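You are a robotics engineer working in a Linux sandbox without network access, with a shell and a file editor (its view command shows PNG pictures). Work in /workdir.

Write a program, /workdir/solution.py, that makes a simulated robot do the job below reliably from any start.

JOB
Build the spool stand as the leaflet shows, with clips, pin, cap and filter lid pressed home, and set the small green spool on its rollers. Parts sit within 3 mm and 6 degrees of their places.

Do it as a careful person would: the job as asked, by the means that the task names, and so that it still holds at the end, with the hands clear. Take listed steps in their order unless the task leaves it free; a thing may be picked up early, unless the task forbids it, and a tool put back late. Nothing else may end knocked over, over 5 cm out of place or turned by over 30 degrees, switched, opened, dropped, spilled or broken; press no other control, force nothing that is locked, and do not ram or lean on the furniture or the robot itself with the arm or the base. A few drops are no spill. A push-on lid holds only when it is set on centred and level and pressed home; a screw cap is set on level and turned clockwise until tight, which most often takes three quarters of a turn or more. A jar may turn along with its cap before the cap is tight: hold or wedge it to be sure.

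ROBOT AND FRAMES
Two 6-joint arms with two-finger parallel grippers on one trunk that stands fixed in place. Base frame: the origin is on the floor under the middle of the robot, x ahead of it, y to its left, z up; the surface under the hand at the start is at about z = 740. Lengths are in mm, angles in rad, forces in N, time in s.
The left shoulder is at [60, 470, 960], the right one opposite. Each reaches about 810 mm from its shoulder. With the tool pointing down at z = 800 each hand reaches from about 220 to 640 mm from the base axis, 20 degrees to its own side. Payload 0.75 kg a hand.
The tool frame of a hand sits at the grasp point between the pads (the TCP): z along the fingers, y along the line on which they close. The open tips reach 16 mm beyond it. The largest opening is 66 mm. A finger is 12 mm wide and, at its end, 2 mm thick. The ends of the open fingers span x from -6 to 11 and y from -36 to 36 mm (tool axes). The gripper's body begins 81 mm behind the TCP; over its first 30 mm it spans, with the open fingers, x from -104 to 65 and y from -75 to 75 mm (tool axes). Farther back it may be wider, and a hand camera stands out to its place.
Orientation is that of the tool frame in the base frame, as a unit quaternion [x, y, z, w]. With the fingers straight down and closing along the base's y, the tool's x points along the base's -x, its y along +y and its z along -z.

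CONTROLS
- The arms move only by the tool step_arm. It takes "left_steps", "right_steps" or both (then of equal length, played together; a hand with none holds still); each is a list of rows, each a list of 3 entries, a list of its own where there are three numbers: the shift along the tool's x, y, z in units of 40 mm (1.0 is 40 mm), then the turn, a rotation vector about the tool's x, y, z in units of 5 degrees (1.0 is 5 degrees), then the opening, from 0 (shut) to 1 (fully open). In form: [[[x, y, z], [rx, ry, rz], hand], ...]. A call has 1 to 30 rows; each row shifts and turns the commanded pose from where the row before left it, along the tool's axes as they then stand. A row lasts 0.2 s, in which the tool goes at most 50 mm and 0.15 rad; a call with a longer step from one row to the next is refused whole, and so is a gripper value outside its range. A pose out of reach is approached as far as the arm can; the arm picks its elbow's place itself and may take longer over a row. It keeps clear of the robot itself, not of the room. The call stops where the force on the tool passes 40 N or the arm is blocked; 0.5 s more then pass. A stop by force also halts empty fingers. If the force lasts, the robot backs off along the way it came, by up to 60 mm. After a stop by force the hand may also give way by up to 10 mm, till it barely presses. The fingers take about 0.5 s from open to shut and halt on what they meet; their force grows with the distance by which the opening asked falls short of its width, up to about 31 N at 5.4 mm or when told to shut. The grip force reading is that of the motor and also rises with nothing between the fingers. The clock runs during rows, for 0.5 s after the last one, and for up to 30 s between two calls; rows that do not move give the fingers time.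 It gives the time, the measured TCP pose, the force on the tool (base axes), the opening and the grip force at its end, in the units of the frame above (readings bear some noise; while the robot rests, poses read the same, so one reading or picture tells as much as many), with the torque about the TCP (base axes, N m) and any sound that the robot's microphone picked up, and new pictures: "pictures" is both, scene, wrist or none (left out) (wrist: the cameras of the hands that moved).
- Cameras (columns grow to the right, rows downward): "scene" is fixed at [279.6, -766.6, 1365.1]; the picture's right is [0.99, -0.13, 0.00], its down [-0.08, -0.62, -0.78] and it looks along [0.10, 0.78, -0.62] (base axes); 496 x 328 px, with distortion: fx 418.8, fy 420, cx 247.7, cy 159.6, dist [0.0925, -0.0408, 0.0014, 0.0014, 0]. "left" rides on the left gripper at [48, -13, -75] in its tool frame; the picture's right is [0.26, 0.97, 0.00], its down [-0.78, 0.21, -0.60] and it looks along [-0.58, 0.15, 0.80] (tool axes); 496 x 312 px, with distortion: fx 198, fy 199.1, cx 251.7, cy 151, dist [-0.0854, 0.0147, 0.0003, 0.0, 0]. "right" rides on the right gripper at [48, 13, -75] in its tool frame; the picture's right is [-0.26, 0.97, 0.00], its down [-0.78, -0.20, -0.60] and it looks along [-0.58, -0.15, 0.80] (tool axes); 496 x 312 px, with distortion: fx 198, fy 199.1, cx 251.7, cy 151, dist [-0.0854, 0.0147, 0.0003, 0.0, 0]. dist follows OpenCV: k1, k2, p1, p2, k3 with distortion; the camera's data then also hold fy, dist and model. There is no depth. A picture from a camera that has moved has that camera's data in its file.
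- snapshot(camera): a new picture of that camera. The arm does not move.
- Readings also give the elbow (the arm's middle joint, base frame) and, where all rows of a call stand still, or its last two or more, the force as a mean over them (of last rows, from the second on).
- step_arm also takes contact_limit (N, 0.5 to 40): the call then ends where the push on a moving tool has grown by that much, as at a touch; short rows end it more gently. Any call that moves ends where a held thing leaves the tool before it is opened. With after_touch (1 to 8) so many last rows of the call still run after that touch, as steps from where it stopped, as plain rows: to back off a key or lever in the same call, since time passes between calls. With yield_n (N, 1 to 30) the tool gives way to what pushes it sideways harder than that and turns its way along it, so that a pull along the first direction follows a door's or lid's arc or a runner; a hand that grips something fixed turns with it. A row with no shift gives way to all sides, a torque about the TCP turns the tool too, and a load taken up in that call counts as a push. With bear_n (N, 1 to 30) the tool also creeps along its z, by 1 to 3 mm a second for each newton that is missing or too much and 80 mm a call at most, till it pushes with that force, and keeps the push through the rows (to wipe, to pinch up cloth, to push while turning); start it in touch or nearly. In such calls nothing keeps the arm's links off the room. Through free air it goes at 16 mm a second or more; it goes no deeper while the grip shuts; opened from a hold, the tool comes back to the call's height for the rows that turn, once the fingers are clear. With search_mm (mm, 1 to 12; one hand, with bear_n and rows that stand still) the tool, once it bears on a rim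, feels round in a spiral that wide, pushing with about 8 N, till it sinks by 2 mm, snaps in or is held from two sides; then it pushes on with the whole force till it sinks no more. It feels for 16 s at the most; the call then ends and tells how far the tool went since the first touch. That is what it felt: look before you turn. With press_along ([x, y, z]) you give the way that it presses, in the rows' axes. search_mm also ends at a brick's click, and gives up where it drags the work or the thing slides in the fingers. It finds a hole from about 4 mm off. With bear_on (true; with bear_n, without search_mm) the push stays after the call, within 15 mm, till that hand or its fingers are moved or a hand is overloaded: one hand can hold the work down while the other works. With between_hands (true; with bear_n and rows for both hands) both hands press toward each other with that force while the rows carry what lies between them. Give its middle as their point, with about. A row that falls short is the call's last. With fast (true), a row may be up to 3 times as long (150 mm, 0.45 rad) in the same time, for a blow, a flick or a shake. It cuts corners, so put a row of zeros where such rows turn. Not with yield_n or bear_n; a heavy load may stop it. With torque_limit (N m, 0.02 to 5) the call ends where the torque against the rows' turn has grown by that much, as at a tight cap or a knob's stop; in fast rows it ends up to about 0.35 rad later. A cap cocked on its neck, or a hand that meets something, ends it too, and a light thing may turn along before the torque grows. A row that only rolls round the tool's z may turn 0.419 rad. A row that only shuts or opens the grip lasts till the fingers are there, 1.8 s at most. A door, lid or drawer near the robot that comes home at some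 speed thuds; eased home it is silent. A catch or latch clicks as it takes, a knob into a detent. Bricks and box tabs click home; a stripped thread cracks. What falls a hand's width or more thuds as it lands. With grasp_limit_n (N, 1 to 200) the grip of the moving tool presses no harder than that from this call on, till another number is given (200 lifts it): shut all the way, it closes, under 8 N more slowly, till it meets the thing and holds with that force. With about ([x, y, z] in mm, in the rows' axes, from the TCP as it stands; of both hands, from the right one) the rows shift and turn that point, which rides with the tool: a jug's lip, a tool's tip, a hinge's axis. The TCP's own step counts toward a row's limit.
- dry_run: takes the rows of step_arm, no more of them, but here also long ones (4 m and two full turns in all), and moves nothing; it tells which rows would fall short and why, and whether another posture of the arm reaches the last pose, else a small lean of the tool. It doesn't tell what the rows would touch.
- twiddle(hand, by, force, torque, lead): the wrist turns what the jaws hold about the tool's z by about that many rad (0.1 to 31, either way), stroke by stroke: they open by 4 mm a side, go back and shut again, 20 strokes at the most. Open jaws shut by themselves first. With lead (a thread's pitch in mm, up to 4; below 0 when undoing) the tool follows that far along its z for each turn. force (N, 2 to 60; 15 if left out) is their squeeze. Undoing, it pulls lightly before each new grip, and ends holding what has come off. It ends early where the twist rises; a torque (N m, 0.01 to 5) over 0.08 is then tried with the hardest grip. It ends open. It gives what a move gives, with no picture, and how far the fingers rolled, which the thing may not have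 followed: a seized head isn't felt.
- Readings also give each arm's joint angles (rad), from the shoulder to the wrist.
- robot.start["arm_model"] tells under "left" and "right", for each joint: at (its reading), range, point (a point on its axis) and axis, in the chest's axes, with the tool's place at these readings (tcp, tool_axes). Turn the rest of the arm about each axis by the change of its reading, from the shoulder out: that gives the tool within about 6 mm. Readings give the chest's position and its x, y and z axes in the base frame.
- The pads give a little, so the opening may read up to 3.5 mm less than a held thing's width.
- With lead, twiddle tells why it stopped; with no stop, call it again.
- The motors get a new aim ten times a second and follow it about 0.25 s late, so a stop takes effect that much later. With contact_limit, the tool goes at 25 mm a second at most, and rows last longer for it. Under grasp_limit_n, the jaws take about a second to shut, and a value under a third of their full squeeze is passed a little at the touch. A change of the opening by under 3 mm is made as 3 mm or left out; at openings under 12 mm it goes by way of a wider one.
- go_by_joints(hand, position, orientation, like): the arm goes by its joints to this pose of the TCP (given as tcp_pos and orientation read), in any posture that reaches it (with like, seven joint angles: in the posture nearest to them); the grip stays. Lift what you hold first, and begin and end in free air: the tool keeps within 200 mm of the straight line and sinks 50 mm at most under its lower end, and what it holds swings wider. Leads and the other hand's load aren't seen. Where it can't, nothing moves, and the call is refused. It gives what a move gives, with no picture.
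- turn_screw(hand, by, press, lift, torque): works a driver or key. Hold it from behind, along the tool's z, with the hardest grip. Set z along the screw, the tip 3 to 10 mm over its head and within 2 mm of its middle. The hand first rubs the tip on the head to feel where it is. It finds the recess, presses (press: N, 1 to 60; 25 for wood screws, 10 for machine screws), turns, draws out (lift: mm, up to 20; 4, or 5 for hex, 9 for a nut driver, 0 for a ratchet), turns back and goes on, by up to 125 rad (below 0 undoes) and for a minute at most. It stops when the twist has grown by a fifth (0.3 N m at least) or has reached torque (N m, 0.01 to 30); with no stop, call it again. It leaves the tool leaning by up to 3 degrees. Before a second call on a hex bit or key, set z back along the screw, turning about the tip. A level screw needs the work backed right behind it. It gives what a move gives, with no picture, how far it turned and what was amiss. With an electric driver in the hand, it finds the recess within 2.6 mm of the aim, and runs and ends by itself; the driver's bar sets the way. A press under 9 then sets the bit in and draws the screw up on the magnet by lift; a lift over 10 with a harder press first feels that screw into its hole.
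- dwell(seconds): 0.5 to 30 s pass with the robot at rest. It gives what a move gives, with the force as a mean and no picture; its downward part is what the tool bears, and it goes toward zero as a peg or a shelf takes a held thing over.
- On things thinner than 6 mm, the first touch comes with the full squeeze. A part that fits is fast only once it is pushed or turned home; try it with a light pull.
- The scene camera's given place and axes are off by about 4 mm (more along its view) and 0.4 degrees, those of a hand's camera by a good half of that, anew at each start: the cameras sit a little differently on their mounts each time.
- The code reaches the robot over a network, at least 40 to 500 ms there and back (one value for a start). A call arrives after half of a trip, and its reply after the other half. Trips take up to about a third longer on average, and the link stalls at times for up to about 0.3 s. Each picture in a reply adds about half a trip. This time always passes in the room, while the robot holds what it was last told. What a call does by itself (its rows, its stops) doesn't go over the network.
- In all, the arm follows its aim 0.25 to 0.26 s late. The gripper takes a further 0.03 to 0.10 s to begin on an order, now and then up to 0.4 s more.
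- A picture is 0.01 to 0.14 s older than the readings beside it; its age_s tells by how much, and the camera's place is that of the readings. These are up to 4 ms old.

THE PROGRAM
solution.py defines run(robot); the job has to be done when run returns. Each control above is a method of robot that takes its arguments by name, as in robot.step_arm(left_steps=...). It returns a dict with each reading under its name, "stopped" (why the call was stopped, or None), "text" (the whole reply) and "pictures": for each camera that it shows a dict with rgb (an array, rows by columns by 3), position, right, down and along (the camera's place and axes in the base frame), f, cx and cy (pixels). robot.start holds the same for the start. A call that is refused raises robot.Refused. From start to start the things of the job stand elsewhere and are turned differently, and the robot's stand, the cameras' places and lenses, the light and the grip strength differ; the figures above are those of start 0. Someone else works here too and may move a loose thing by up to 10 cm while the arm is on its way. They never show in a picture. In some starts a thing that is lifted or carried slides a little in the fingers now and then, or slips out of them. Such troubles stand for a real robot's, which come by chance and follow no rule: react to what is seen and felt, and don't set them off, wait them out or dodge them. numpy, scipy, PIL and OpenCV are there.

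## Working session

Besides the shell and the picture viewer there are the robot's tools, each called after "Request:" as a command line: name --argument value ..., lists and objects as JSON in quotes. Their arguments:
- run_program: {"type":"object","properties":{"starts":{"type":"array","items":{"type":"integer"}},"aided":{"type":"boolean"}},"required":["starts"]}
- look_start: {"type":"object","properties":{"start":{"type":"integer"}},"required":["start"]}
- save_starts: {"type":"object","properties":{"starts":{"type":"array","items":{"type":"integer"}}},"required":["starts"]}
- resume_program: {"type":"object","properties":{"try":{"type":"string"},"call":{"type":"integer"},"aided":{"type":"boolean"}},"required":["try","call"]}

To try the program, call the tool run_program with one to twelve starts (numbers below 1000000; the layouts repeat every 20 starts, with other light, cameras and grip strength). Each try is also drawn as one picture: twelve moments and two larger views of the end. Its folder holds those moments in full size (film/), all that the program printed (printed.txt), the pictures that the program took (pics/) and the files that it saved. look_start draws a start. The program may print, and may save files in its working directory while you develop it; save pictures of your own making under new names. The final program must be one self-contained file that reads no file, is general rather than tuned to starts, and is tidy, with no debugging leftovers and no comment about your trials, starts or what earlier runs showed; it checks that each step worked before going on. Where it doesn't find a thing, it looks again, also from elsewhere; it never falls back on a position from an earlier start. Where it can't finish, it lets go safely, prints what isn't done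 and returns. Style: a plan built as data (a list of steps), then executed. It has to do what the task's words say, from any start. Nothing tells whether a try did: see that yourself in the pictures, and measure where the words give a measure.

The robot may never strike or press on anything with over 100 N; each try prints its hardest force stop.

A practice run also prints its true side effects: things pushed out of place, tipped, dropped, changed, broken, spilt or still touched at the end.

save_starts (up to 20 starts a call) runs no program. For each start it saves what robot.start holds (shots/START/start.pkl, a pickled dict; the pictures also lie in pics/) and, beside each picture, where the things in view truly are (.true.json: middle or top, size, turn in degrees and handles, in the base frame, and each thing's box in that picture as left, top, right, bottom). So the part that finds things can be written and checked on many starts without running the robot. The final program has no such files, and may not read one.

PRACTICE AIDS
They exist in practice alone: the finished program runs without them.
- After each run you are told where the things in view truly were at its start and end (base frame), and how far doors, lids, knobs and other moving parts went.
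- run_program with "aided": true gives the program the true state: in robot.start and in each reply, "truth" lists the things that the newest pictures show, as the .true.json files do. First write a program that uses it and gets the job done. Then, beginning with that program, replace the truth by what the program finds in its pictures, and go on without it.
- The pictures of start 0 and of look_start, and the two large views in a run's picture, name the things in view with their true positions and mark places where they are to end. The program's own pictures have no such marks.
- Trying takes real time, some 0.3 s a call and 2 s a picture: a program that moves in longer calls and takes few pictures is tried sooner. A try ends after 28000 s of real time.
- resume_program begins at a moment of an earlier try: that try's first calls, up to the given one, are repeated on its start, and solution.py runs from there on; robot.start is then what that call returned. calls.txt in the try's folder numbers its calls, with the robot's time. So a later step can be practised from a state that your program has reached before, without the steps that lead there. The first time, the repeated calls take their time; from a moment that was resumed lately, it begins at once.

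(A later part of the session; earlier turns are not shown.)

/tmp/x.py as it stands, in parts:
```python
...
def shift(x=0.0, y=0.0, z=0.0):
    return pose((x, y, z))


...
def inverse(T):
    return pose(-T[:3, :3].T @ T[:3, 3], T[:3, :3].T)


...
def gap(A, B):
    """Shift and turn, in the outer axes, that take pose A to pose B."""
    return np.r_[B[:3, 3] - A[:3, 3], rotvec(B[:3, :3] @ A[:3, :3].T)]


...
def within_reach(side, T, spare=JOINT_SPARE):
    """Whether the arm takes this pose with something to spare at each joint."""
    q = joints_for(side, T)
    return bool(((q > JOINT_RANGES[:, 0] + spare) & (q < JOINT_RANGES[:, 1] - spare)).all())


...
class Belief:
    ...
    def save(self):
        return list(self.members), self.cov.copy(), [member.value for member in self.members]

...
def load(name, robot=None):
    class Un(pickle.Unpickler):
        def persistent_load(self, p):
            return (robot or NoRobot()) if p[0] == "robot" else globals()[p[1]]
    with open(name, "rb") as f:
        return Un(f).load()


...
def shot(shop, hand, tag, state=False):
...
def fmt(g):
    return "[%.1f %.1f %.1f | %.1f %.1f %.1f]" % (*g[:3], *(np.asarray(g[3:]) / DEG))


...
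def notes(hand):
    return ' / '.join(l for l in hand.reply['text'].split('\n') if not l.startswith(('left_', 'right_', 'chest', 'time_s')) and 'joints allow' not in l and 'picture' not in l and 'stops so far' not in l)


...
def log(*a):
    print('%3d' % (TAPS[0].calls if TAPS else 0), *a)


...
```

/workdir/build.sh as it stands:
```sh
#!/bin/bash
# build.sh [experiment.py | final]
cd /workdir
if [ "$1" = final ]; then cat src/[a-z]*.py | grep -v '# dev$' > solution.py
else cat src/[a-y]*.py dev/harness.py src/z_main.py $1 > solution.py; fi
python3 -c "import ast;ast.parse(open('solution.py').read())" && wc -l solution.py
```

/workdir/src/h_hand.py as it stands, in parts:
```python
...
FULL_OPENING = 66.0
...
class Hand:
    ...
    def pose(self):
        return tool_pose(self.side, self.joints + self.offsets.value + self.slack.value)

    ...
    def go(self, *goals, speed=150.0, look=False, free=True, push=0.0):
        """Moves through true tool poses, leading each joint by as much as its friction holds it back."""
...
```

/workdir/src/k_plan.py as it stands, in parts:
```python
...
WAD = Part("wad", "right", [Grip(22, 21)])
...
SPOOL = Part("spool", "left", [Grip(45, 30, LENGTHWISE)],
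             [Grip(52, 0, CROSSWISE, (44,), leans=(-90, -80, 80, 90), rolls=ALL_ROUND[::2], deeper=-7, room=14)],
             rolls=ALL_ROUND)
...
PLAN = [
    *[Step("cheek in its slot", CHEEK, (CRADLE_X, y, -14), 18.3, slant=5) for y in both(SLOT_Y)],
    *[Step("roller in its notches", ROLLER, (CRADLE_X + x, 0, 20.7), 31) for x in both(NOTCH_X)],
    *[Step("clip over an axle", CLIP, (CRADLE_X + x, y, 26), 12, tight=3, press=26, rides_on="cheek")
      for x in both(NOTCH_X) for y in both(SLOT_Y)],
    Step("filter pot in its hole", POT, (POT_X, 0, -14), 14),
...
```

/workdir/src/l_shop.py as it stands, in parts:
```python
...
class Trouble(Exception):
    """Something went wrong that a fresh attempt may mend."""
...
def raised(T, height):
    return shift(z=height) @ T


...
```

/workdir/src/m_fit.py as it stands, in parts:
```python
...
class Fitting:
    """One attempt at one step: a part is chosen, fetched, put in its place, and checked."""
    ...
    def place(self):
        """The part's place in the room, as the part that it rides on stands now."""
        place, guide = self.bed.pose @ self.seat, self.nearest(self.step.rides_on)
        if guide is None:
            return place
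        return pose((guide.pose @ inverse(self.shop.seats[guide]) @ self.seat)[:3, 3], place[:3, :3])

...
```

```bash
cd /workdir && cat src/l_shop.py
```

```text
# ---------------------------------------------------------------- the workshop

FAMILIES = (("cheek",), ("roller",), ("spool",), ("clip",), ("pot", "lid"), ("wad", "cap"), ("pulley",), ("holder",))
OTHER = {"left": "right", "right": "left"}
CRUISE_Z, ABOVE_ALL_Z = 950.0, 912.0
COMFORT_REACH, ELBOW_ROOM, TRUNK_X = 585.0, 185.0, 210.0
NUDGED = spread((4, 4, 0), (0, 0, 4))
STRAYED = spread((4, 4, 2), (0.5, 0.5, 4))
BASE_HOLDS = [((POT_X, 32.3 * side, -11), yaw, 50.0) for side in (1, -1) for yaw in (0, np.pi)] + [
    ((94.2, 0, -11), yaw, 66.0) for yaw in both(np.pi / 2)]


class Trouble(Exception):
    """Something went wrong that a fresh attempt may mend."""


def lattice(*extents):
    return np.stack(np.meshgrid(*[np.linspace(a, b, 2 + int((b - a) / 14)) for a, b in extents]), -1).reshape(-1, 3)


GRIPPER_BODY = np.vstack([lattice((-17, 17), (-75, 75), (-100, -81)), lattice((20, 65), (-24, 24), (-90, -68)),
                          lattice((-104, 25), (-28, 28), (-140, -103))])
FINGER_SKIN = np.vstack([FINGER_TIP + t * (FINGER_WAIST - FINGER_TIP) for t in np.linspace(0, 1, 9)] + [FINGER_ROOT])


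def hand_points(opening):
    return np.vstack([GRIPPER_BODY] + [(FINGER_SKIN + (0, opening / 2, 0)) * (1, side, 1) for side in (1, -1)])


def overhang(T):
    """How far the gripper reaches past the work, toward the leaflet that leans back behind it."""
    return max(0.0, (carry(T, GRIPPER_BODY) @ (1, 0, -0.3)).max() + 0.3 * TABLE_Z - 590)


def raised(T, height):
    return shift(z=height) @ T


def drawn_back(T, distance):
    return T @ shift(z=-distance)


def lifted(side, T, height):
    """The pose at this height above another, drawn in toward the shoulder if it would be out of reach."""
    T = raised(T, max(0.0, height - T[2, 3]))
    wrist = T[:3, 3] - HAND_LENGTH * T[:3, 2] - shoulder(side)
    level = np.sqrt(max(594.0 ** 2 - wrist[2] ** 2, 0.0))
    return shift(*(wrist[:2] * min(0.0, level / np.linalg.norm(wrist[:2]) - 1))) @ T


def bearing(side, point):
    away = point - shoulder(side)
    return np.arctan2(away[1], away[0])


def viewpoint(hand, target, height, swing, least_lean=-10):
    """A tool pose whose camera looks at a point from this height, swung aside from the shoulder's line of sight."""
    for lean in np.arange(least_lean, 41, 5) * DEG:
        camera = downward(bearing(hand.side, target) + swing, lean) @ hand.camera.value
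        camera[:3, 3] = target + camera[:3, 2] * height / camera[2, 2]
        if within_reach(hand.side, camera @ inverse(hand.camera.value)):
            return camera @ inverse(hand.camera.value)
    return None


def lean_needed(side, places, point, yaws):
    """The least lean (degrees) that brings a point of the base within reach, leaning along one of these yaws."""
    away = spots(places, np.array([point]))[:, 0] - shoulder(side)[:2]
    far = np.linalg.norm(away, axis=1)
    along = far if yaws is None else np.max(
        [away[:, 0] * np.cos(places[:, 2] + yaw) + away[:, 1] * np.sin(places[:, 2] + yaw) for yaw in yaws], 0)
    room = COMFORT_REACH ** 2 - far ** 2 + along ** 2
    needed = np.where(room > 0, along - np.sqrt(np.abs(room)), HAND_LENGTH)
    return np.arcsin(np.clip(needed / HAND_LENGTH, 0, 1)) / DEG


def awkwardness(places):
    along, square = (0, np.pi), np.arange(4) * np.pi / 2
    leans = np.array([lean_needed("left", places, (CRADLE_X, y), along) for y in both(SLOT_Y)]
                     + [lean_needed("left", places, (CRADLE_X + x, 0), None) for x in both(NOTCH_X)]
                     + [lean_needed("right", places, (CRADLE_X + x, y), square)
                        for x in both(NOTCH_X) for y in both(SLOT_Y)]
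                     + [lean_needed("right", places, (x, 0), None) for x in (POT_X, PIN_X)])
    return leans.max(0) + 0.4 * leans.mean(0)


class Shop:
    """The two hands and what they know of the table."""

    def __init__(self, robot):
        self.belief, self.ground = Belief(), Ground()
        self.hands = {side: Hand(robot, side, self.belief) for side in OTHER}
        self.sight = Sight(self.belief, self.hands.values())
        self.base, self.base_found = Body("base", flat(420, 0, DECK_Z)), False
        self.working, self.laid_out, self.seats = None, None, {}
        for hand in self.hands.values():
            self.sight.calibrate_camera(hand)

    def use(self, side):
        """The hand of this side, once the other one is out of its way."""
        if self.working != side:
            self.park(self.hands[OTHER[side]])
            self.working = side
        return self.hands[side]

    def park(self, hand):
        self.travel(hand, shift(330, 0.8 * shoulder(hand.side)[1], 1000) @ downward(0), CRUISE_Z)

    def loose(self, *kinds):
        """The parts of these kinds that are not built in yet, those that were seen most often first."""
        bodies = [body for body in self.sight.bodies if body.kind in kinds and body not in self.seats]
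        return sorted(bodies, key=lambda body: -body.sightings)

    def loads(self, hand):
        return [body for body in self.sight.bodies if body.carrier is hand]

    def travel(self, hand, goal, height, look=False):
        """Goes up, across and down to a pose, at this height or as much higher as the things in the way need."""
        for height in height + np.arange(8) * 20:
            ways = [lifted(hand.side, hand.pose, height), lifted(hand.side, goal, height)]
            if min(self.clearance(hand, T, hand.grip) for T in hand.path(*ways, 130.0)) > 22:
                break
        if hand.adrift:
            hand.go(ways.pop(0), speed=200.0, free=False)
            hand.resync()
        return hand.go(*ways, goal, speed=200.0, look=look)

    def clearance(self, hand, T, opening, ignored=None):
        """How near the hand and its load come to any known thing in this pose."""
        loads = [body for body in self.loads(hand) if body is not ignored]
        points = carry(T, np.vstack([hand_points(opening)] + [
            carry(load.value, lattice(*zip(load.shape.low, load.shape.high))) for load in loads]))
        near = [body for body in self.sight.bodies if body not in loads + [ignored]
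                and np.linalg.norm(body.position - T[:3, 3]) < 170 + body.shape.radius]
        return min([solid.distance(carry(inverse(body.pose), points)).min()
                    for body in near for solid in body.shape.solids if not solid.cut] + [50.0])

    def look_at(self, hand, target, height, swing):
        """Takes a picture of a point of the table, from above the spool's height if that might stand anywhere."""
        lowest = TABLE_Z if self.sight.of_kind("spool") else ABOVE_ALL_Z
        self.use(hand.side)
        for height in height + np.arange(6) * 20:
            T = viewpoint(hand, np.array([*target, TRAY_Z]), height, swing * DEG)
            if T is not None and T[2, 3] > lowest and self.clearance(hand, T, hand.grip) > 25:
                return self.travel(hand, T, min(T[2, 3], CRUISE_Z), look=True)
        return False

    def watch(self, hand):
        """Has the other hand look at the base and this hand's load, and withdraw; tells whether it saw the base."""
        other, target = self.hands[OTHER[hand.side]], np.r_[hand.position[:2], DECK_Z + 40]
        arm, along = KDTree(arm_points(hand.side, hand.pose)), heading(self.base.pose) - bearing(other.side, target)
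        swings = sorted(np.arange(-75, 76, 15) * DEG, key=lambda swing: abs(wrap(swing - along, np.pi)))
        views = (viewpoint(other, target, height, swing, 15) for swing in swings for height in (180, 210))
        for T in filter(np.any, views):
            points = arm_points(other.side, T)
            if arm.query(points)[0].min() > ELBOW_ROOM and points[-6:, 0].min() > TRUNK_X and not overhang(T):
                other.grip = FULL_OPENING
                self.travel(other, T, T[2, 3], look=True)
                seen = self.sight.track(other, self.base, SHOVED) or self.sight.relocate(other, self.base)
                log('watch', seen, '%.0f %.2f' % (wrap(heading(T) - heading(self.base.pose), np.pi) / DEG, self.sight.worth), notes(other)); shot(self, other, 'watch', True)  # dev
                if seen:
                    self.see_closely(other, self.loads(hand))
                self.park(other)
                return seen
        log('nowatch')  # dev
        return False

    def see_closely(self, hand, loads):
        """Pins the base down by the parts on it, whose edges are crisper than its own, and then the given loads."""
        self.belief.doubt(self.base, NUDGED / 2)
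        for load in loads:
            self.belief.doubt(load, spread(0.3, 0.3))
        for body in [*self.seats, *loads]:
            self.sight.track(hand, body)

    def take_stock(self, hand):
        """Brings what is known of the loose things up to date with the hand's picture."""
        if self.base_found:
            self.sight.track(hand, self.base, SHOVED, recalibrate=True)
        else:
            self.base_found = self.sight.relocate(hand, self.base)
        for body in self.sight.bodies:
            if body.carrier is None and body is not self.base and np.linalg.norm(body.position - hand.position) < 330:
                drift = SHOVED if body.kind == "spool" else STRAYED
                if not self.sight.track(hand, body, drift) and self.sight.missing(hand, body):
                    self.forget(body)
        for family in FAMILIES:
            self.discover(hand, family)
        self.sight.mask_whole_fingers(hand)
        self.ground.add(hand, self.base if self.base_found else None)
        shot(self, hand, 'stock')  # dev

    def discover(self, hand, family):
        """Takes in new parts of one colour. Where one kind seems too many, its look-alikes are told apart afresh."""
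        for kind in family if len(family) > 1 else ():
            for body in self.loose(kind) if len(self.sight.of_kind(kind)) > KIT[kind] else ():
                self.forget(body)
        built = Counter(body.kind for body in self.seats)
        kinds = [kind for kind in family if built[kind] < max(KIT[kind], 1)]
        if kinds:
            self.sight.discover(hand, kinds)

    def forget(self, body):
        log('forget', body.kind, body.position)  # dev
        self.belief.drop(body)
        self.seats.pop(body, None)

    def knows(self, count, kinds):
        """Whether so many loose parts are known; one that may have fallen anyhow needs a second sighting."""
        return count <= sum(body.sightings > 0 or body.kind not in self.sight.fallen for body in self.loose(*kinds))

    def review(self, hand, place):
        """Has a fresh look at what is around a place."""
        if self.look_at(hand, place, 220, 0):
            self.take_stock(hand)

    def look_around(self, side, views, until=lambda: False):
        """Looks from one viewpoint after another, unless what is sought is known."""
        sign = 1 if side == "left" else -1
        for x, y, height, swing in views:
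            if not until() and self.look_at(self.hands[side], (x, sign * y), height, sign * swing):
                self.take_stock(self.hands[side])

    def search(self, side, near, found):
        """Looks for something with this hand, around a place first, and then with the other hand."""
        for side in (side, OTHER[side]):
            x, y = near[0], near[1] * (1 if side == "left" else -1)
            views = sorted(SURVEY + SEARCH, key=lambda view: np.hypot(view[0] - x, view[1] - y))
            self.look_around(side, [(x, y, 220, swing) for swing in (40, -40, 0) if y > -120] + views, found)
        return found()

    def find_base(self, side):
        if not self.search(side, self.base.position, lambda: self.base_found):
            raise Trouble("the base is nowhere to be seen")

    def see_base(self, hand):
        """Tracks the base in the newest picture, or else from farther off; tells whether that picture served."""
        if self.sight.track(hand, self.base, SHOVED):
            return True
        log('base unseen %.2f' % self.sight.worth); shot(self, hand, 'nobase', True)  # dev
        if not (self.loads(hand) and self.watch(hand)):
            self.base_found = False
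            self.find_base(OTHER[hand.side] if self.loads(hand) else hand.side)
        return False

    def place_of_base(self):
        return np.r_[self.base.position[:2], heading(self.base.pose)]

    def best_base_hold(self, route):
        """The hand and hold that take the base farthest along its route."""
        options = []
        for side in self.hands:
            for point, yaw, opening in BASE_HOLDS:
                outer = np.array([point[:2]]) + unit(np.array([point[0] - POT_X, point[1]])) * (opening / 2 + 4)
                room = self.ground.room_at(spots(route, outer))[:, 0]
                for lean in np.arange(-20, 31, 10) * DEG:
                    grip, count = hold(point, yaw, lean), 0
                    tools = [flat(x, y, DECK_Z, turn) @ grip for x, y, turn in route]
                    if not within_reach(side, raised(tools[0], 50)) or room[0] < 3:
                        continue
                    while (count < len(route) and within_reach(side, tools[count]) and room[count] > 1 and
                           abs(joints_for(side, tools[count])[5] - joints_for(side, tools[max(count - 1, 0)])[5]) < 1):
                        count += 1
                    options.append((count - 0.1 * abs(lean) / DEG, count, side, grip, opening))
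        return max(options, key=lambda option: option[0], default=(0, 0, None, None, 0))[1:]

    def position_base(self):
        """Slides the base over the bare table to where both hands reach all its seats with ease."""
        worthwhile = 4
        for _ in range(8):
            self.find_base("right")
            self.ground.draw()
            route = self.ground.route(self.place_of_base(), awkwardness)
            now, then = awkwardness(route[[0, -1]])
            count, side, grip, opening = self.best_base_hold(route)
            log('route', len(route), route[0] * (1, 1, 1 / DEG), route[-1] * (1, 1, 1 / DEG), '%.0f -> %.0f' % (now, then), count, side)  # dev
            if now < then + worthwhile or count < 2:
                return
            hand = self.use(side)
            if self.grasp_base(hand, grip, opening):
                try:
                    self.drag_base(hand, route[:count])
                finally:
                    hand.set_grip(opening)
                hand.go(raised(hand.pose, 60), look=True, free=False)
                if self.see_base(hand):
                    self.take_stock(hand)
                worthwhile += 2

    def grasp_base(self, hand, grip, opening):
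        """Grips the base between its pot hole and its rim, unless it has been moved meanwhile."""
        hand.grip, expected = opening, self.base.pose
        self.travel(hand, raised(expected @ grip, 50), 880.0, look=True)
        for _ in range(4):
            if not self.see_base(hand) or np.abs(gap(expected, self.base.pose) / NUDGED.clip(1e-2)).max() > 3:
                return False
            above = raised(self.base.pose @ grip, 22)
            if (np.abs(gap(hand.pose, above)[:3]) < (1.5, 1.5, 4)).all():
                break
            hand.settle(above, (1.5, 1.5, 4), look=True)
        hand.go(self.base.pose @ grip, speed=60, free=False)
        log('base down', fmt(gap(hand.pose, self.base.pose @ grip)))  # dev
        if gap(self.base.pose @ grip, hand.pose)[2] < 5:
            hand.set_grip(0)
            if hand.opening > 25:
                return True
            hand.set_grip(opening)
        hand.go(raised(hand.pose, 40), free=False)
        return False

    def drag_base(self, hand, route):
        self.belief.doubt(self.base, spread((1.5, 1.5, 0), (0, 0, 1)))
        grip = inverse(self.base.pose) @ hand.pose
        tools = [flat(x, y, DECK_Z, turn) @ grip for x, y, turn in route]
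        moving, lead = hand.go(*tools, speed=60, free=False), np.zeros(6)
        for _ in range(3):
            behind = gap(hand.pose, tools[-1]) * (1, 1, 0, 0, 0, 1)
            if moving and np.linalg.norm(behind[:2]) > 4:
                lead += 0.8 * behind
                moving = hand.go(nudge(tools[-1], lead), speed=40, free=False)
                log('slid', fmt(gap(hand.pose, tools[-1])), hand.force)  # dev
        T = hand.pose @ inverse(grip)
        log('slid', fmt(gap(T, flat(*route[-1, :2], DECK_Z, route[-1, 2]))), hand.force, notes(hand))  # dev
        self.base.value = flat(T[0, 3], T[1, 3], DECK_Z, heading(T))
        self.belief.doubt(self.base, spread((6, 6, 0), (0, 0, 4)))
        hand.go(hand.pose, free=False)
```

```bash
cd /workdir && ls runs/082_start601/pics/*.png | tail -8; ls runs/082_start605/pics/*.png | tail -8; python3 - <<'EOF'
import cv2, glob, numpy as np
rows=[]
for r in ('601','605','609'):
    fs=sorted(glob.glob(f'runs/082_start{r}/pics/*.png'))[-3:]
    ims=[]
    for f in fs:
        im=cv2.imread(f)[::-1,::-1].copy(); cv2.putText(im,r+' '+f.split('/')[-1],(4,16),0,.55,(0,255,255),2); ims.append(im)
    rows.append(np.hstack(ims))
cv2.imwrite('tmp/mont.png',np.vstack(rows))
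EOF
ls -d runs/0[4-7]*_start* | sed 's/_start.*//' | uniq -c | tr '\n' ' '; for t in 06 07; do for d in runs/${t}*_start*; do [ -f $d/replies.pkl ] && grep -l "== spool" $d/printed.txt; done; done 2>/dev/null | sed 's/_start.*//' | uniq -c
```

```text
runs/082_start601/pics/377_right.png
runs/082_start601/pics/389_right.png
runs/082_start601/pics/391_left.png
runs/082_start601/pics/392_left.png
runs/082_start601/pics/394_left.png
runs/082_start601/pics/396_left.png
runs/082_start601/pics/397_left.png
runs/082_start601/pics/409_left.png
runs/082_start605/pics/322_right.png
runs/082_start605/pics/324_left.png
runs/082_start605/pics/325_left.png
runs/082_start605/pics/327_left.png
runs/082_start605/pics/329_left.png
runs/082_start605/pics/330_right.png
runs/082_start605/pics/333_left.png
runs/082_start605/pics/341_left.png
      4 runs/040       4 runs/041       6 runs/042       3 runs/043       4 runs/044      12 runs/045      12 runs/046      12 runs/047      12 runs/049       4 runs/064       5 runs/065      12 runs/066      12 runs/067      12 runs/068      12 runs/069      12 runs/070       6 runs/071       1 runs/072       1 runs/073      12 runs/074      12 runs/075       1 runs/076       1 runs/077       1 runs/078       8 runs/079      12 runs/068
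     12 runs/069
      5 runs/071
     12 runs/074
```

View /workdir/tmp/mont.png

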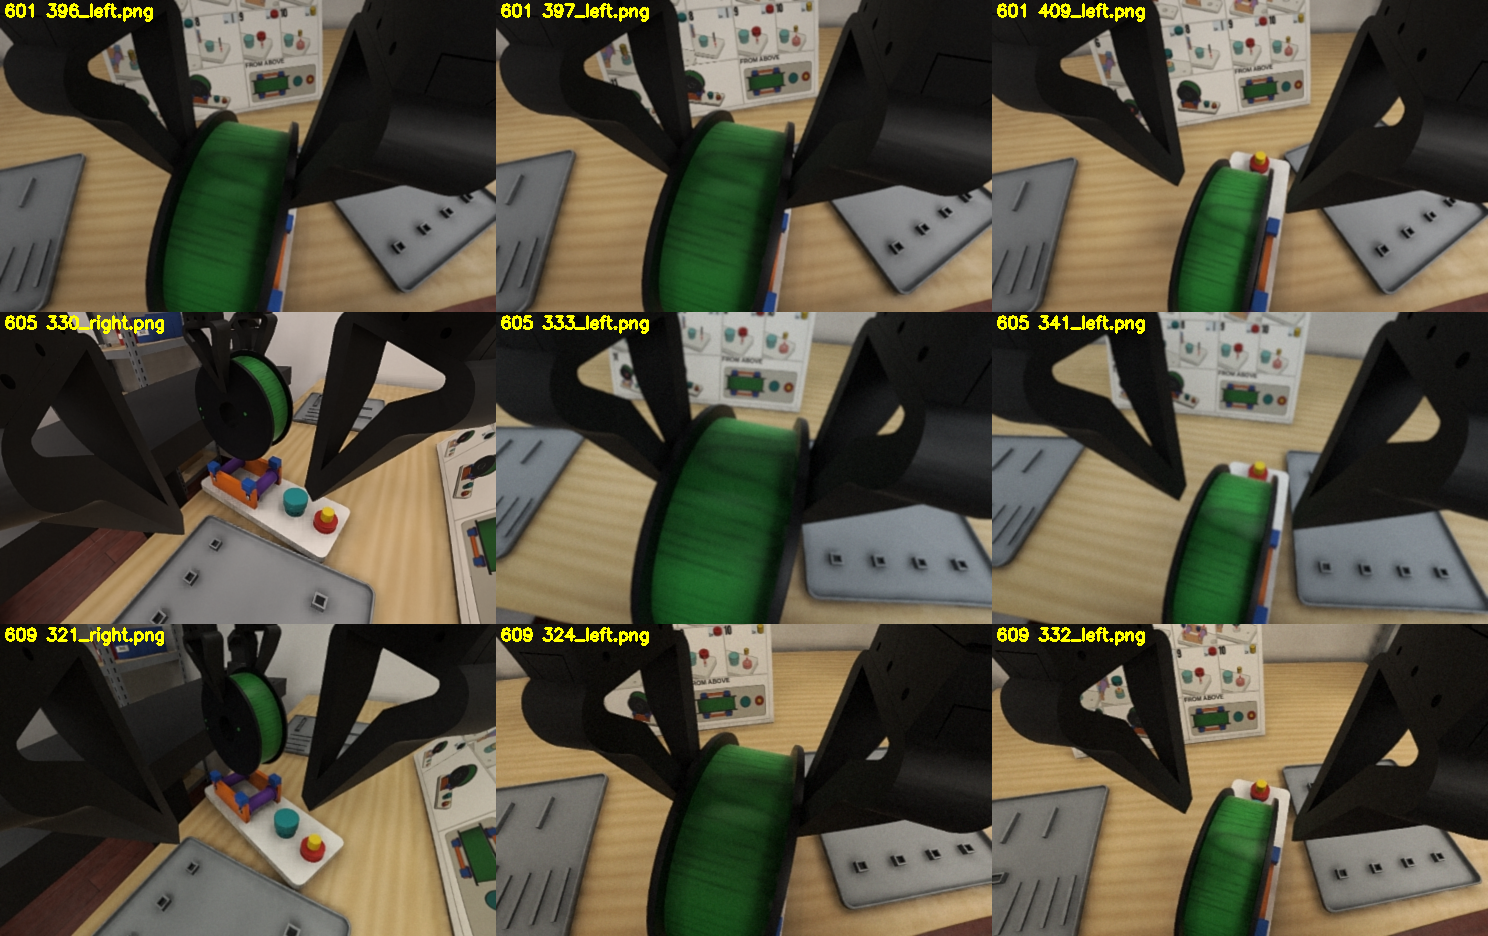

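```bash
cd /workdir && python3 tmp/sp.py 068 069 071 074 2>&1 | cut -c1-170; python3 - <<'EOF'
import pickle
R=pickle.load(open('/workdir/runs/074_start558/replies.pkl','rb'))
for it in R[::-1]:
    if it[3].get('truth'): print(it[3]['truth'][:3]); break
EOF
```

```text
068_start508 374 x 0.6 y 2.5 z 101.0 yaw 0.0 left [-74. -17. 257.] 374 left True 0.93 [-0.7 1.9 0.2 | -0.3 1.1 0.1]
068_start509 325 x -0.0 y 1.0 z 101.0 yaw 0.0 left [-44.  -8. 278.] 325 left True 0.99 [-1.1 0.2 0.1 | -0.3 0.2 0.2]
068_start510 384 x 0.1 y 0.8 z 101.0 yaw 0.0 left [-44. -13. 270.] 384 left True 1.00 [-0.8 0.6 -0.1 | -0.1 0.1 -0.2]
068_start511 310 x -0.3 y -0.8 z 101.0 yaw 1.0 left [-43. -15. 276.] 310 left True 1.00 [-1.9 -0.1 0.4 | -0.1 0.2 0.3]
068_start512 304 x 0.1 y 1.9 z 101.0 yaw 0.0 left [-41. -13. 271.] 304 left True 0.99 [-2.1 1.0 0.4 | -0.2 0.2 0.3]
068_start513 309 x 0.5 y 1.1 z 101.0 yaw 0.0 left [-47. -24. 273.] 309 left True 1.00 [-0.9 -0.3 -0.2 | -0.1 0.1 0.2]
068_start514 319 x -0.3 y 1.5 z 101.0 yaw 0.0 left [-62. -15. 266.] 319 left True 0.99 [-2.2 1.0 -0.2 | -0.1 0.2 0.0]
068_start515 304 x 0.1 y 1.2 z 101.0 yaw 0.0 left [-63.  -3. 263.] 304 left True 0.98 [-0.4 1.3 0.3 | -0.1 0.0 0.1]
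068_start516 403 x 0.1 y -2.5 z 101.0 yaw 0.0 left [-47. -21. 267.] 403 left True 1.00 [-0.9 -2.7 0.3 | 0.0 0.3 0.0]
068_start517 336 x 0.4 y 0.2 z 101.0 yaw 0.0 right [ 42. -15. 271.] 336 left True 0.96 [0.9 0.1 0.5 | -0.1 -0.1 -0.1]
068_start518 350 x 0.3 y 0.3 z 101.0 yaw 0.0 left [-53. -10. 272.] 350 left True 0.95 [-2.9 -1.0 1.9 | -1.5 -0.1 0.5]
068_start519 331 x 0.8 y -0.1 z 101.0 yaw 0.0 left [-39.  -9. 264.] 331 left True 0.97 [-1.0 -1.2 -0.3 | -0.1 0.1 0.1]
069_start508 319 x -0.7 y 0.5 z 101.0 yaw 0.0 left [-89. -18. 284.] 319 left True 0.92 [-2.1 -0.9 2.7 | -0.0 0.6 0.3]
069_start516 332 x 0.6 y 1.4 z 101.0 yaw 1.0 left [-45. -22. 278.] 332 left True 0.96 [-0.7 0.8 -0.0 | -0.0 0.1 0.3]
069_start520 394 x -1.2 y 1.8 z 101.0 yaw 0.0 left [-54. -12. 273.] 394 left True 0.99 [-2.3 1.7 0.3 | 0.1 0.2 -0.0]
069_start521 355 x -0.4 y 0.6 z 101.0 yaw 0.0 left [-37.  -5. 282.] 355 left True 0.99 [-0.9 0.2 0.5 | -0.2 0.1 0.3]
069_start522 316 x -0.9 y 1.7 z 101.0 yaw 0.0 left [-39.  -7. 273.] 316 left True 0.99 [-1.4 0.4 -0.0 | -0.0 0.1 0.2]
069_start523 314 x -0.5 y 0.3 z 101.0 yaw 0.0 left [-40.  -9. 272.] 314 left True 0.96 [-1.7 -0.8 0.0 | -0.1 0.2 0.1]
069_start524 311 x 0.6 y 0.9 z 101.0 yaw 1.0 left [-73.  -4. 274.] 311 left True 0.99 [-1.2 1.0 0.4 | -0.1 0.2 0.5]
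069_start525 328 x -0.0 y -0.4 z 101.0 yaw 0.0 left [-35. -14. 270.] 328 left True 0.95 [-1.8 -0.6 -0.0 | -0.2 0.1 0.2]
069_start526 338 x -0.4 y 0.0 z 101.0 yaw 0.0 left [-42. -11. 277.] 338 left True 0.99 [-1.4 -0.5 -0.1 | -0.0 0.1 0.4]
069_start527 329 x 0.1 y 1.2 z 101.0 yaw 0.0 left [-51.  -1. 269.] 329 left True 0.99 [-1.8 0.8 -0.1 | -0.1 0.1 -0.1]
069_start528 378 x 0.1 y -0.7 z 101.0 yaw 0.0 left [-39. -18. 267.] 378 left True 0.97 [-1.4 -1.2 0.0 | 0.0 0.1 0.1]
069_start529 367 x 0.4 y -1.5 z 101.0 yaw 0.0 right [-39.  15. 275.] 367 left True 0.89 [-1.1 -1.4 0.6 | 0.1 0.1 -0.4]
071_start541 384 x -0.2 y 0.5 z 101.0 yaw 0.0 left [-35.  -9. 280.] 384 left True 0.92 [-1.3 0.8 0.2 | -0.2 0.1 0.3]
071_start545 361 x 0.2 y 1.2 z 101.0 yaw 0.0 left [-38. -16. 276.] 361 left True 0.83 [-2.2 0.5 0.1 | -0.1 0.2 0.2]
071_start546 303 x 115.2 y 341.9 z 64.0 yaw -78.0 left [-223.  422.  226.] 246 left True 0.52 [3.4 6.7 6.1 | 8.1 6.8 0.7]
071_start551 339 x -0.6 y 0.8 z 101.0 yaw 0.0 left [-48. -12. 273.] 339 left True 0.99 [-1.4 -0.3 0.6 | -0.5 -0.1 -0.2]
071_start554 525 x -0.0 y 1.2 z 101.0 yaw 0.0 left [-41. -19. 270.] 525 left True 0.88 [-2.2 0.8 0.1 | -0.1 0.2 0.3]
071_start559 372 x 0.3 y -1.6 z 101.0 yaw 0.0 left [-40. -13. 279.] 372 left True 0.98 [-2.1 -1.0 -0.1 | -0.2 0.4 0.1]
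074_start542 302 x -0.8 y 1.0 z 101.0 yaw 0.0 left [-41. -10. 270.] 302 left True 0.99 [-1.3 -0.3 -0.1 | -0.1 0.1 0.0]
074_start543 316 x 0.5 y 0.2 z 101.0 yaw 0.0 left [-55.  -6. 271.] 316 left True 0.99 [-1.1 -0.3 -0.1 | -0.0 0.1 0.1]
074_start544 355 x -0.5 y 0.8 z 101.0 yaw 1.0 right [ 51. -22. 267.] 355 left True 0.95 [1.2 0.5 0.6 | -0.1 -0.2 0.1]
074_start547 322 x -0.3 y -0.2 z 101.0 yaw 0.0 left [-53.   1. 274.] 322 left True 0.98 [-1.3 -0.4 -0.2 | -0.0 0.1 -0.0]
074_start548 346 x -0.3 y 1.1 z 101.0 yaw 0.0 left [-90. -16. 286.] 346 left True 0.96 [-1.6 -0.2 -0.3 | 0.1 0.0 0.3]
074_start555 322 x 0.3 y 0.3 z 101.0 yaw 0.0 left [-60.  -3. 272.] 322 left True 1.00 [-0.6 0.2 -0.2 | -0.3 0.1 0.1]
074_start556 324 x -1.0 y -0.2 z 101.0 yaw 0.0 left [-61. -24. 264.] 324 left True 0.99 [-1.6 -0.7 -0.5 | -0.0 0.1 0.1]
074_start558 359 x -0.8 y -0.8 z 101.0 yaw 1.0 left [-52. -15. 276.] 359 left True 1.00 [-1.9 -0.1 -0.1 | -0.1 0.3 -0.1]
074_start560 338 x -0.0 y 0.2 z 101.0 yaw 0.0 left [-64. -13. 265.] 338 left True 1.00 [-0.6 0.2 0.0 | -0.1 0.0 0.1]
074_start565 411 x -0.0 y 0.4 z 101.0 yaw 0.0 left [-38. -13. 273.] 411 left True 0.95 [-1.6 0.2 -0.2 | -0.2 0.1 0.2]
074_start566 393 x 0.6 y 1.3 z 101.0 yaw -1.0 left [-42.  -9. 271.] 393 left True 0.98 [-1.0 0.1 0.2 | 0.1 0.1 -0.1]
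074_start571 326 x 0.1 y 0.8 z 101.0 yaw 0.0 left [-42. -15. 273.] 326 left True 1.00 [-1.3 -0.1 0.4 | -0.2 0.1 -0.1]
8.619152842086109 52.0656734680197 42
[{'name': 'spool stand base', 'centre': [420.0, -22.0, 750.0], 'size': [245.0, 100.0, 20.0], 'yaw': -35.0, 'tilt': 0, 'foot_top_z': [740.0, 760.0]}, {'name': 'side cheek', 'centre': [361.0, -22.0, 772.0], 'size': [99.0, 8.0, 52.0], 'yaw': -35.0, 'tilt': 0, 'foot_top_z': [746.0, 798.0]}, {'name': 'spool roller', 'centre': [350.0, 28.0, 780.0], 'size': [28.0, 28.0, 80.0], 'yaw': -35.0, 'tilt': 90, 'foot_top_z': [764.0, 796.0]}]
```

```bash
cd /workdir && cat src/e_view.py src/f_arm.py
```

```text
# ---------------------------------------------------------------- pictures


class View:
    """One hand camera's picture, balanced so that the table has its known colour."""

    def __init__(self, picture, cast_colour=None):
        rgb = np.ascontiguousarray(picture["rgb"][..., :3], np.float32) / 255
        wood = wood_colour(rgb)
        self.cast_colour = next(c for c in (cast_colour, wood, COLOURS["wood"]) if c is not None)
        rgb = rgb * np.float32(np.divide(COLOURS["wood"], self.cast_colour))
        if wood is not None:
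            rgb *= np.sum(self.cast_colour) / wood.sum()
        self.labels, self.light = name_colours(rgb), rgb ** GAMMA
        self.size = np.array(rgb.shape[1::-1])
        self.focal = np.array([picture["f"], picture.get("fy", picture["f"])], float)
        self.centre = np.array([picture["cx"], picture["cy"]], float)
        self.dist = np.array(picture.get("dist", np.zeros(5)), float)
        axes = np.c_[picture["right"], picture["down"], picture["along"]]
        self.reported = pose(picture["position"], Rotation.from_matrix(axes).as_matrix())
        self.hidden = np.zeros(rgb.shape[:2], np.uint8)

    def bend(self, xy):
        k1, k2, p1, p2, k3 = self.dist
        x, y = xy[..., 0], xy[..., 1]
        r = x * x + y * y
        radial = 1 + r * (k1 + r * (k2 + r * k3))
        return np.stack([x * radial + 2 * p1 * x * y + p2 * (r + 2 * x * x),
                         y * radial + 2 * p2 * x * y + p1 * (r + 2 * y * y)], -1)

    def project(self, points):
        """Pixels of points given in the camera's frame."""
        xy = np.clip(points[..., :2] / np.maximum(points[..., 2:], 1e-3), -3, 3)
        return self.bend(xy) * self.focal + self.centre

    def rays(self, pixels):
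        """Unit rays through pixels, in the camera's frame."""
        goal = (np.asarray(pixels, float) - self.centre) / self.focal
        xy = goal.copy()
        for _ in range(8):
            xy += goal - self.bend(xy)
        return unit(np.concatenate([xy, np.ones_like(xy[..., :1])], -1))

    def hide(self, triangles, margin):
        """Marks the pixels that these triangles (camera's frame) cover."""
        sides = np.roll(triangles, -1, 1) - triangles
        outlines = triangles[:, :, None] + sides[:, :, None] * np.linspace(0, 1, 6, False)[:, None]
        for outline in np.rint(self.project(outlines.reshape(len(triangles), -1, 3))).astype(np.int32):
            cv2.fillPoly(self.hidden, [outline], 1)
            cv2.polylines(self.hidden, [outline], True, 1, 2 * margin + 1)

    def shows(self, pixels, margin=2):
        """Which pixels lie in the picture and are not hidden."""
        inside = ((pixels >= margin) & (pixels <= self.size - 1 - margin)).all(-1)
        return inside & (self.read(self.hidden, pixels) == 0)

    def read(self, image, pixels):
        at = np.clip(np.rint(pixels).astype(int), 0, self.size - 1)
        return image[at[..., 1], at[..., 0]]

    def sample(self, pixels):
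        grid = np.asarray(pixels, np.float32).reshape(len(pixels), -1, 2)
        found = cv2.remap(self.light, grid, None, cv2.INTER_CUBIC, borderMode=cv2.BORDER_REPLICATE)
        return found.reshape(pixels.shape[:-1] + (3,))


@dataclass
class Edges:
    """Model points that should lie on edges in a picture, and how those edges should look."""
    points: np.ndarray
    normals: np.ndarray
    outward: np.ndarray
    filters: np.ndarray = None
    signed: np.ndarray = None
    found: np.ndarray = None
    strength: np.ndarray = None

    def search(self, view, T, reach):
        """Looks up to reach pixels to either side of each model point for its edge in the picture."""
        pixels = view.project(carry(T, self.points))
        steps = np.arange(-reach - 1.5, reach + 1.6, 0.5)
        lines = pixels[:, None] + steps[:, None] * self.normals[:, None]
        aside = self.normals[:, None, ::-1] * (1, -1)
        colours = sum(view.sample(lines + k * aside) for k in (-1, 0, 1)) / 3
        profile = (colours * self.filters[:, None]).sum(-1)
        slope = (profile[:, 4:] - profile[:, :-4]) + (profile[:, 3:-1] - profile[:, 1:-3])
        slope = np.where(self.signed[:, None], slope, np.abs(slope)) * view.shows(lines[:, 2:-2])
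        steps, middle = steps[3:-3], slope[:, 1:-1]
        grain = 0.004 + 0.05 * np.linalg.norm(colours[:, 3:-3], axis=-1)
        clear = np.clip(middle / grain - 1, 0, None) * (middle >= slope[:, :-2]) * (middle > slope[:, 2:])
        best = (np.sqrt(clear) * np.exp(-0.5 * (steps / (0.9 * reach)) ** 2)).argmax(1)
        rows = np.arange(len(best))
        low, top, high = slope[rows, best], slope[rows, best + 1], slope[rows, best + 2]
        offset = steps[best] + 0.25 * (high - low) / np.maximum(2 * top - low - high, 1e-6)
        self.strength = np.minimum(clear[rows, best] / 2.5, 1)
        self.found = pixels + np.clip(offset, -reach - 1, reach + 1)[:, None] * self.normals

    def misses(self, view, T):
        """How far each found edge lies from its model point (pixels), and the slope of that by a twist of T."""
        seen = carry(T, self.points)
        pixels = view.project(seen)
        slopes = np.stack([((view.project(seen + 0.01 * a) - pixels) * self.normals).sum(1) * 100
                           for a in (X, Y, Z)], 1)
        return ((self.found - pixels) * self.normals).sum(1), np.c_[slopes, np.cross(seen, slopes)]

    def agreement(self, view, T):
        """The share of the model's edges that the picture bears out."""
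        return np.mean((np.abs(self.misses(view, T)[0]) < 1.0) & (self.strength > 0.1))


def visible_edges(view, placed, index, spacing=2.5):
    """The edges of placed[index] that the camera sees, given everything else that is placed."""
    shape, T = placed[index]
    step = max(0.7, spacing * np.linalg.norm(carry(T, shape.middle)) / view.focal[0])
    outlines = [solid.outline(inverse(T)[:3, 3], step) for solid in shape.solids if solid.edges != "none"]
    points, tangents = (np.vstack(part) for part in zip(*outlines))
    seen = carry(T, points)
    pixels = view.project(seen)
    way = view.project(seen + 0.1 * tangents @ T[:3, :3].T) - pixels
    normals = unit(way[:, ::-1] * (1, -1))
    keep = (seen[:, 2] > 10) & (np.linalg.norm(way, axis=1) * seen[:, 2] > 0.03 * view.focal[0])
    keep &= view.shows(pixels + 2 * normals) & view.shows(pixels - 2 * normals)
    points, pixels, normals, reach = points[keep], pixels[keep], normals[keep], np.linalg.norm(seen[keep], axis=1)
    probes = pixels + np.array([-0.1, 0.1, -1.6, 1.6])[:, None, None] * normals
    depth, facing, owner, colour = (found.reshape((4, len(points)) + found.shape[1:])
                                    for found in cast(placed, view.rays(probes.reshape(-1, 2))))
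    slack = 1.0 + 0.012 * reach
    own = (owner[:2] == index) & (np.abs(depth[:2] - reach) < slack)
    keep = own.any(0) & (depth[:2].min(0) > reach - slack) & (colour[:2] == colour[2:]).all(0)
    backdrop = view.read(view.labels, pixels + np.array([-5, 5])[:, None, None] * normals) == COLOUR["wood"]
    colour = np.where((owner[:2] < 0) & (backdrop | (shape.colour == "white")), COLOUR["wood"], colour[:2])
    before, after = PALETTE[colour] ** GAMMA
    contrast, brighter = unit(after) - unit(before), (after - before).sum(1)
    tinted = np.linalg.norm(contrast, axis=1) > 0.2
    crease = (facing[0] * facing[1]).sum(1) < 0.6
    keep &= (colour[0] != colour[1]) | ((crease | ~own.all(0)) & (colour[0] != COLOUR["black"]))
    keep &= tinted | (((facing[:2] * facing[2:]).sum(-1) > 0.5) | (owner[:2] != index)).all(0)
    on_black = (colour == COLOUR["black"]).any(0)
    tinted &= ~on_black
    if shape.colour == "steel":
        keep &= ~((colour == COLOUR["black"]) & (owner[:2] != index)).any(0)
    sign = np.where(on_black | (np.abs(brighter) > 1.0), np.sign(brighter), 0)
    if shape.colour == "white":
        own &= facing[:2] @ T[:3, 2] > 0.9
        keep &= own.any(0) & ((owner == index) | (owner < 0)).all(0)
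        sign = np.where(own[1], 1, -1)
    filters = np.where(tinted[:, None], unit(contrast), unit(before + after) * np.where(sign < 0, -1, 1)[:, None])
    if shape.colour == "steel":
        on_white = (colour == COLOUR["white"]).any(0)
        filters[on_white], sign[on_white] = 0.5 * filters[on_white], 0
    outward = own[0].astype(float) - own[1]
    return Edges(*(part[keep] for part in (points, normals, outward, filters, tinted | (sign != 0))))


@dataclass
class Patch:
    """How well a shape covers its likeness in a picture once shifted, and how far its edges may then still be off."""
    overlap: float = 0.0
    area: float = 0.0
    share: float = 0.0
    pixel: np.ndarray = None
    point: np.ndarray = None
    reach: float = 4.0

    def __bool__(self):
        return self.pixel is not None


def match_outline(view, placed, index, radius):
    """Slides the edges of placed[index] by up to radius pixels onto edges in the picture."""
    edges = visible_edges(view, placed, index, 1.5)
    if len(edges.points) < 12:
        return Patch()
    pixels, steps = view.project(carry(placed[index][1], edges.points)), np.arange(-int(radius), int(radius) + 1)
    shifts = np.stack(np.meshgrid(steps, steps), -1).reshape(-1, 2)
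    before, after = (view.sample(pixels + shifts[:, None] + k * edges.normals) for k in both(0.7))
    slope = ((after - before) * edges.filters).sum(-1) / (0.004 + 0.025 * np.linalg.norm(before + after, axis=-1))
    worth = (np.tanh(np.where(edges.signed, slope, np.abs(slope)) / 4) * view.shows(pixels + shifts[:, None])).mean(1)
    best = (worth - 0.08 * (shifts ** 2).sum(1) / radius ** 2).argmax()
    middle = edges.points.mean(0)
    return Patch(worth[best], np.prod(np.ptp(pixels, axis=0)), 1.0,
                 view.project(carry(placed[index][1], middle)) + shifts[best], middle, 2.5)


def match_patch(view, placed, index, radius):
    """Slides the silhouette of placed[index] by up to radius pixels onto the pixels of the colour that it shows."""
    shape, T = placed[index]
    if shape.colour == "steel":
        return match_outline(view, placed, index, min(radius, 24))
    corners = view.project(carry(T, shape.corners))
    rim = 3 + 0.05 * min(np.ptp(corners, axis=0).max(), 150)
    low, high = np.maximum(corners.min(0) - rim, -20), np.minimum(corners.max(0) + rim, view.size + 20)
    if (high - low < 4).any() or carry(T, shape.middle)[2] < 20:
        return Patch()
    stride = max(1, int(np.sqrt(np.prod(high - low) / 1500)))
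    pad, low = int(radius / stride) + 1, np.rint(low)
    columns, rows = ((high - low) / stride).astype(int) + 1
    wide = low + stride * np.stack(np.meshgrid(np.arange(-pad, columns + pad), np.arange(-pad, rows + pad)), -1)
    pixels = wide[pad:-pad, pad:-pad].reshape(-1, 2)
    rays = view.rays(pixels)
    depth, _, owner, colour = cast(placed, rays)
    shares = np.bincount(colour[owner == index], minlength=len(COLOUR))
    hue = COLOUR[shape.colour] if shares[COLOUR[shape.colour]] >= 0.12 * shares.sum() else shares.argmax()
    alike = colour == hue
    own = alike & (owner == index)
    if shape.colour == "white":
        own &= np.abs(carry(inverse(T), rays * np.where(own, depth, 0)[:, None])[:, 2]) < 0.5
    if own.sum() < 6:
        return Patch()
    inner = np.float32(own).reshape(rows, columns)
    ring = cv2.dilate(inner, np.ones((2 * int(rim / stride) + 3,) * 2)) * ~alike.reshape(rows, columns)
    shown, right = view.shows(wide, 0), view.read(view.labels, wide) == hue
    hits, lacks, strays = (cv2.matchTemplate(np.float32(image), np.float32(mask), cv2.TM_CCORR) for image, mask in (
        (shown & right, inner), (shown & ~right, inner), (shown & right, ring)))
    shifts = stride * np.stack(np.meshgrid(*[np.arange(-pad, pad + 1)] * 2), -1)
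    worth = hits - lacks - strays - 0.1 * np.sqrt(own.sum()) * np.linalg.norm(shifts, axis=-1) / stride
    best = np.unravel_index(worth.argmax(), worth.shape)
    middle = np.flatnonzero(own)[np.linalg.norm(pixels[own] - pixels[own].mean(0), axis=1).argmin()]
    seen = hits[best] + lacks[best]
    return Patch(hits[best] / max(seen + strays[best], 1), seen * stride ** 2, seen / own.sum(),
                 pixels[middle] + shifts[best], carry(inverse(T), rays[middle] * depth[middle]),
                 4 + 0.16 * stride * np.sqrt(abs(seen)))


# ---------------------------------------------------------------- arm kinematics

UPPER_ARM, ELBOW_BEND, FOREARM, HAND_LENGTH = 305.93, 0.1958, 300.0, 199.8
JOINT_RANGES = np.array([[-3.05, 3.05], [-1.81, 1.22], [0.04, 3.1], [-3.05, 3.05], [0.25, 2.19], [-3.05, 3.05]])
JOINT_SPARE = np.array([0.05, 0.04, 0.5, 0.1, 0.08, 0.15])


def shoulder(side):
    return np.array([60.0, 470.0 if side == "left" else -470.0, 960.0])


def links(side, q):
    """The frames that the six joints turn, and the tool's pose."""
    T, frames = pose(shoulder(side)), []
    for axis, angle, length in zip((Z, Y, Y, Z, Y, Z), q + (0, ELBOW_BEND, -ELBOW_BEND, 0, 0, 0),
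                                   (0, UPPER_ARM, FOREARM, 0, 0, HAND_LENGTH)):
        T = T @ spin(axis, angle)
        frames.append((T[:3, 3], T[:3, :3] @ axis))
        T = T @ shift(z=length)
    return frames, T


def tool_pose(side, q):
    return links(side, q)[1]


def arm_points(side, T):
    """Points along the forearm and the hand, for a tool pose."""
    (elbow, _), (wrist, _) = links(side, joints_for(side, T))[0][2:4]
    return np.vstack([np.linspace(elbow, wrist, 8), np.linspace(wrist, T[:3, 3], 6)])


def joint_twists(side, q):
    """Shift of the origin and turn, in the base frame, for each joint's turn (one per column)."""
    return np.array([np.r_[np.cross(point, axis), axis] for point, axis in links(side, q)[0]]).T


def joints_for(side, T):
    """Joint angles for a tool pose, with the elbow up; too far a pose gives a straight arm."""
    wrist = T[:3, 3] - T[:3, 2] * HAND_LENGTH - shoulder(side)
    far = min(np.linalg.norm(wrist), UPPER_ARM + FOREARM - 0.01)
    swing, dip = np.arctan2(wrist[1], wrist[0]), np.arctan2(np.hypot(*wrist[:2]), wrist[2])
    upper, fore = (np.arccos(np.clip((a * a + far * far - b * b) / (2 * a * far), -1, 1))
                   for a, b in ((UPPER_ARM, FOREARM), (FOREARM, UPPER_ARM)))
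    M = (spin(Z, swing) @ spin(Y, dip + fore))[:3, :3].T @ T[:3, :3]
    return np.array([swing, dip - upper - ELBOW_BEND, upper + fore + ELBOW_BEND, np.arctan2(M[1, 2], M[0, 2]),
                     np.arccos(np.clip(M[2, 2], -1, 1)), np.arctan2(M[2, 1], -M[2, 0])])


def within_reach(side, T, spare=JOINT_SPARE):
    """Whether the arm takes this pose with something to spare at each joint."""
    q = joints_for(side, T)
    return bool(((q > JOINT_RANGES[:, 0] + spare) & (q < JOINT_RANGES[:, 1] - spare)).all())


def downward(yaw, lean=0.0):
    """The tool pointing down with its camera looking along yaw, its tips leaning that way."""
    return spin(Z, yaw) @ spin(Y, np.pi - lean)
```

```bash
cd /workdir && cat > tmp/x_spool.py <<'EOF'


RNG = np.random.default_rng()
_after, _check, _goal = Fitting.look_after, Fitting.check, Fitting.goal
PLAN[:] = [s for s in PLAN if s.part is not WAD]


def goal(self, height, along=0.0, slant=0.0):
    if self.part is SPOOL:
        if not hasattr(self, 'off'): self.off = RNG.uniform(-1.8, 1.8) * (self.attempt == 2)
        return shift(*self.shop.base.pose[:3, 1] * self.off) @ _goal(self, height, along, slant)
    return _goal(self, height, along, slant)


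def look_after(self):
    hand = self.hand
    if self.part is not SPOOL: return _after(self)
    self.body.value = inverse(self.shop.base.pose) @ self.place()
    log('RELEASED', '%.1f' % self.off); shot(self.shop, hand, 'view0', True)
    here = hand.pose
    saved = self.belief.save()
    hand.grip = FULL_OPENING
    for k, (back, up) in enumerate(((30, 40), (60, 10), (90, 10), (120, -10))):
        T = raised(here, up) @ shift(back, -hand.camera.value[1, 3])
        if T[0, 3] > 195 and within_reach(hand.side, T):
            hand.go(T, speed=100, look=True)
            log('VIEW', k + 1, T[:3, 3], fmt(gap(T, hand.pose)), notes(hand)); shot(self.shop, hand, 'view%d' % (k + 1), True)
    hand.go(raised(here, 20), here, speed=100, look=True)
    _after(self)


def check(self):
    if self.part is SPOOL and self.attempt < 3:
        raise Trouble('again')
    _check(self)


Fitting.look_after, Fitting.check, Fitting.goal = look_after, check, goal
ATTEMPTS = 4
EOF
./build.sh tmp/x_spool.py
```

```text
2456 solution.py
```

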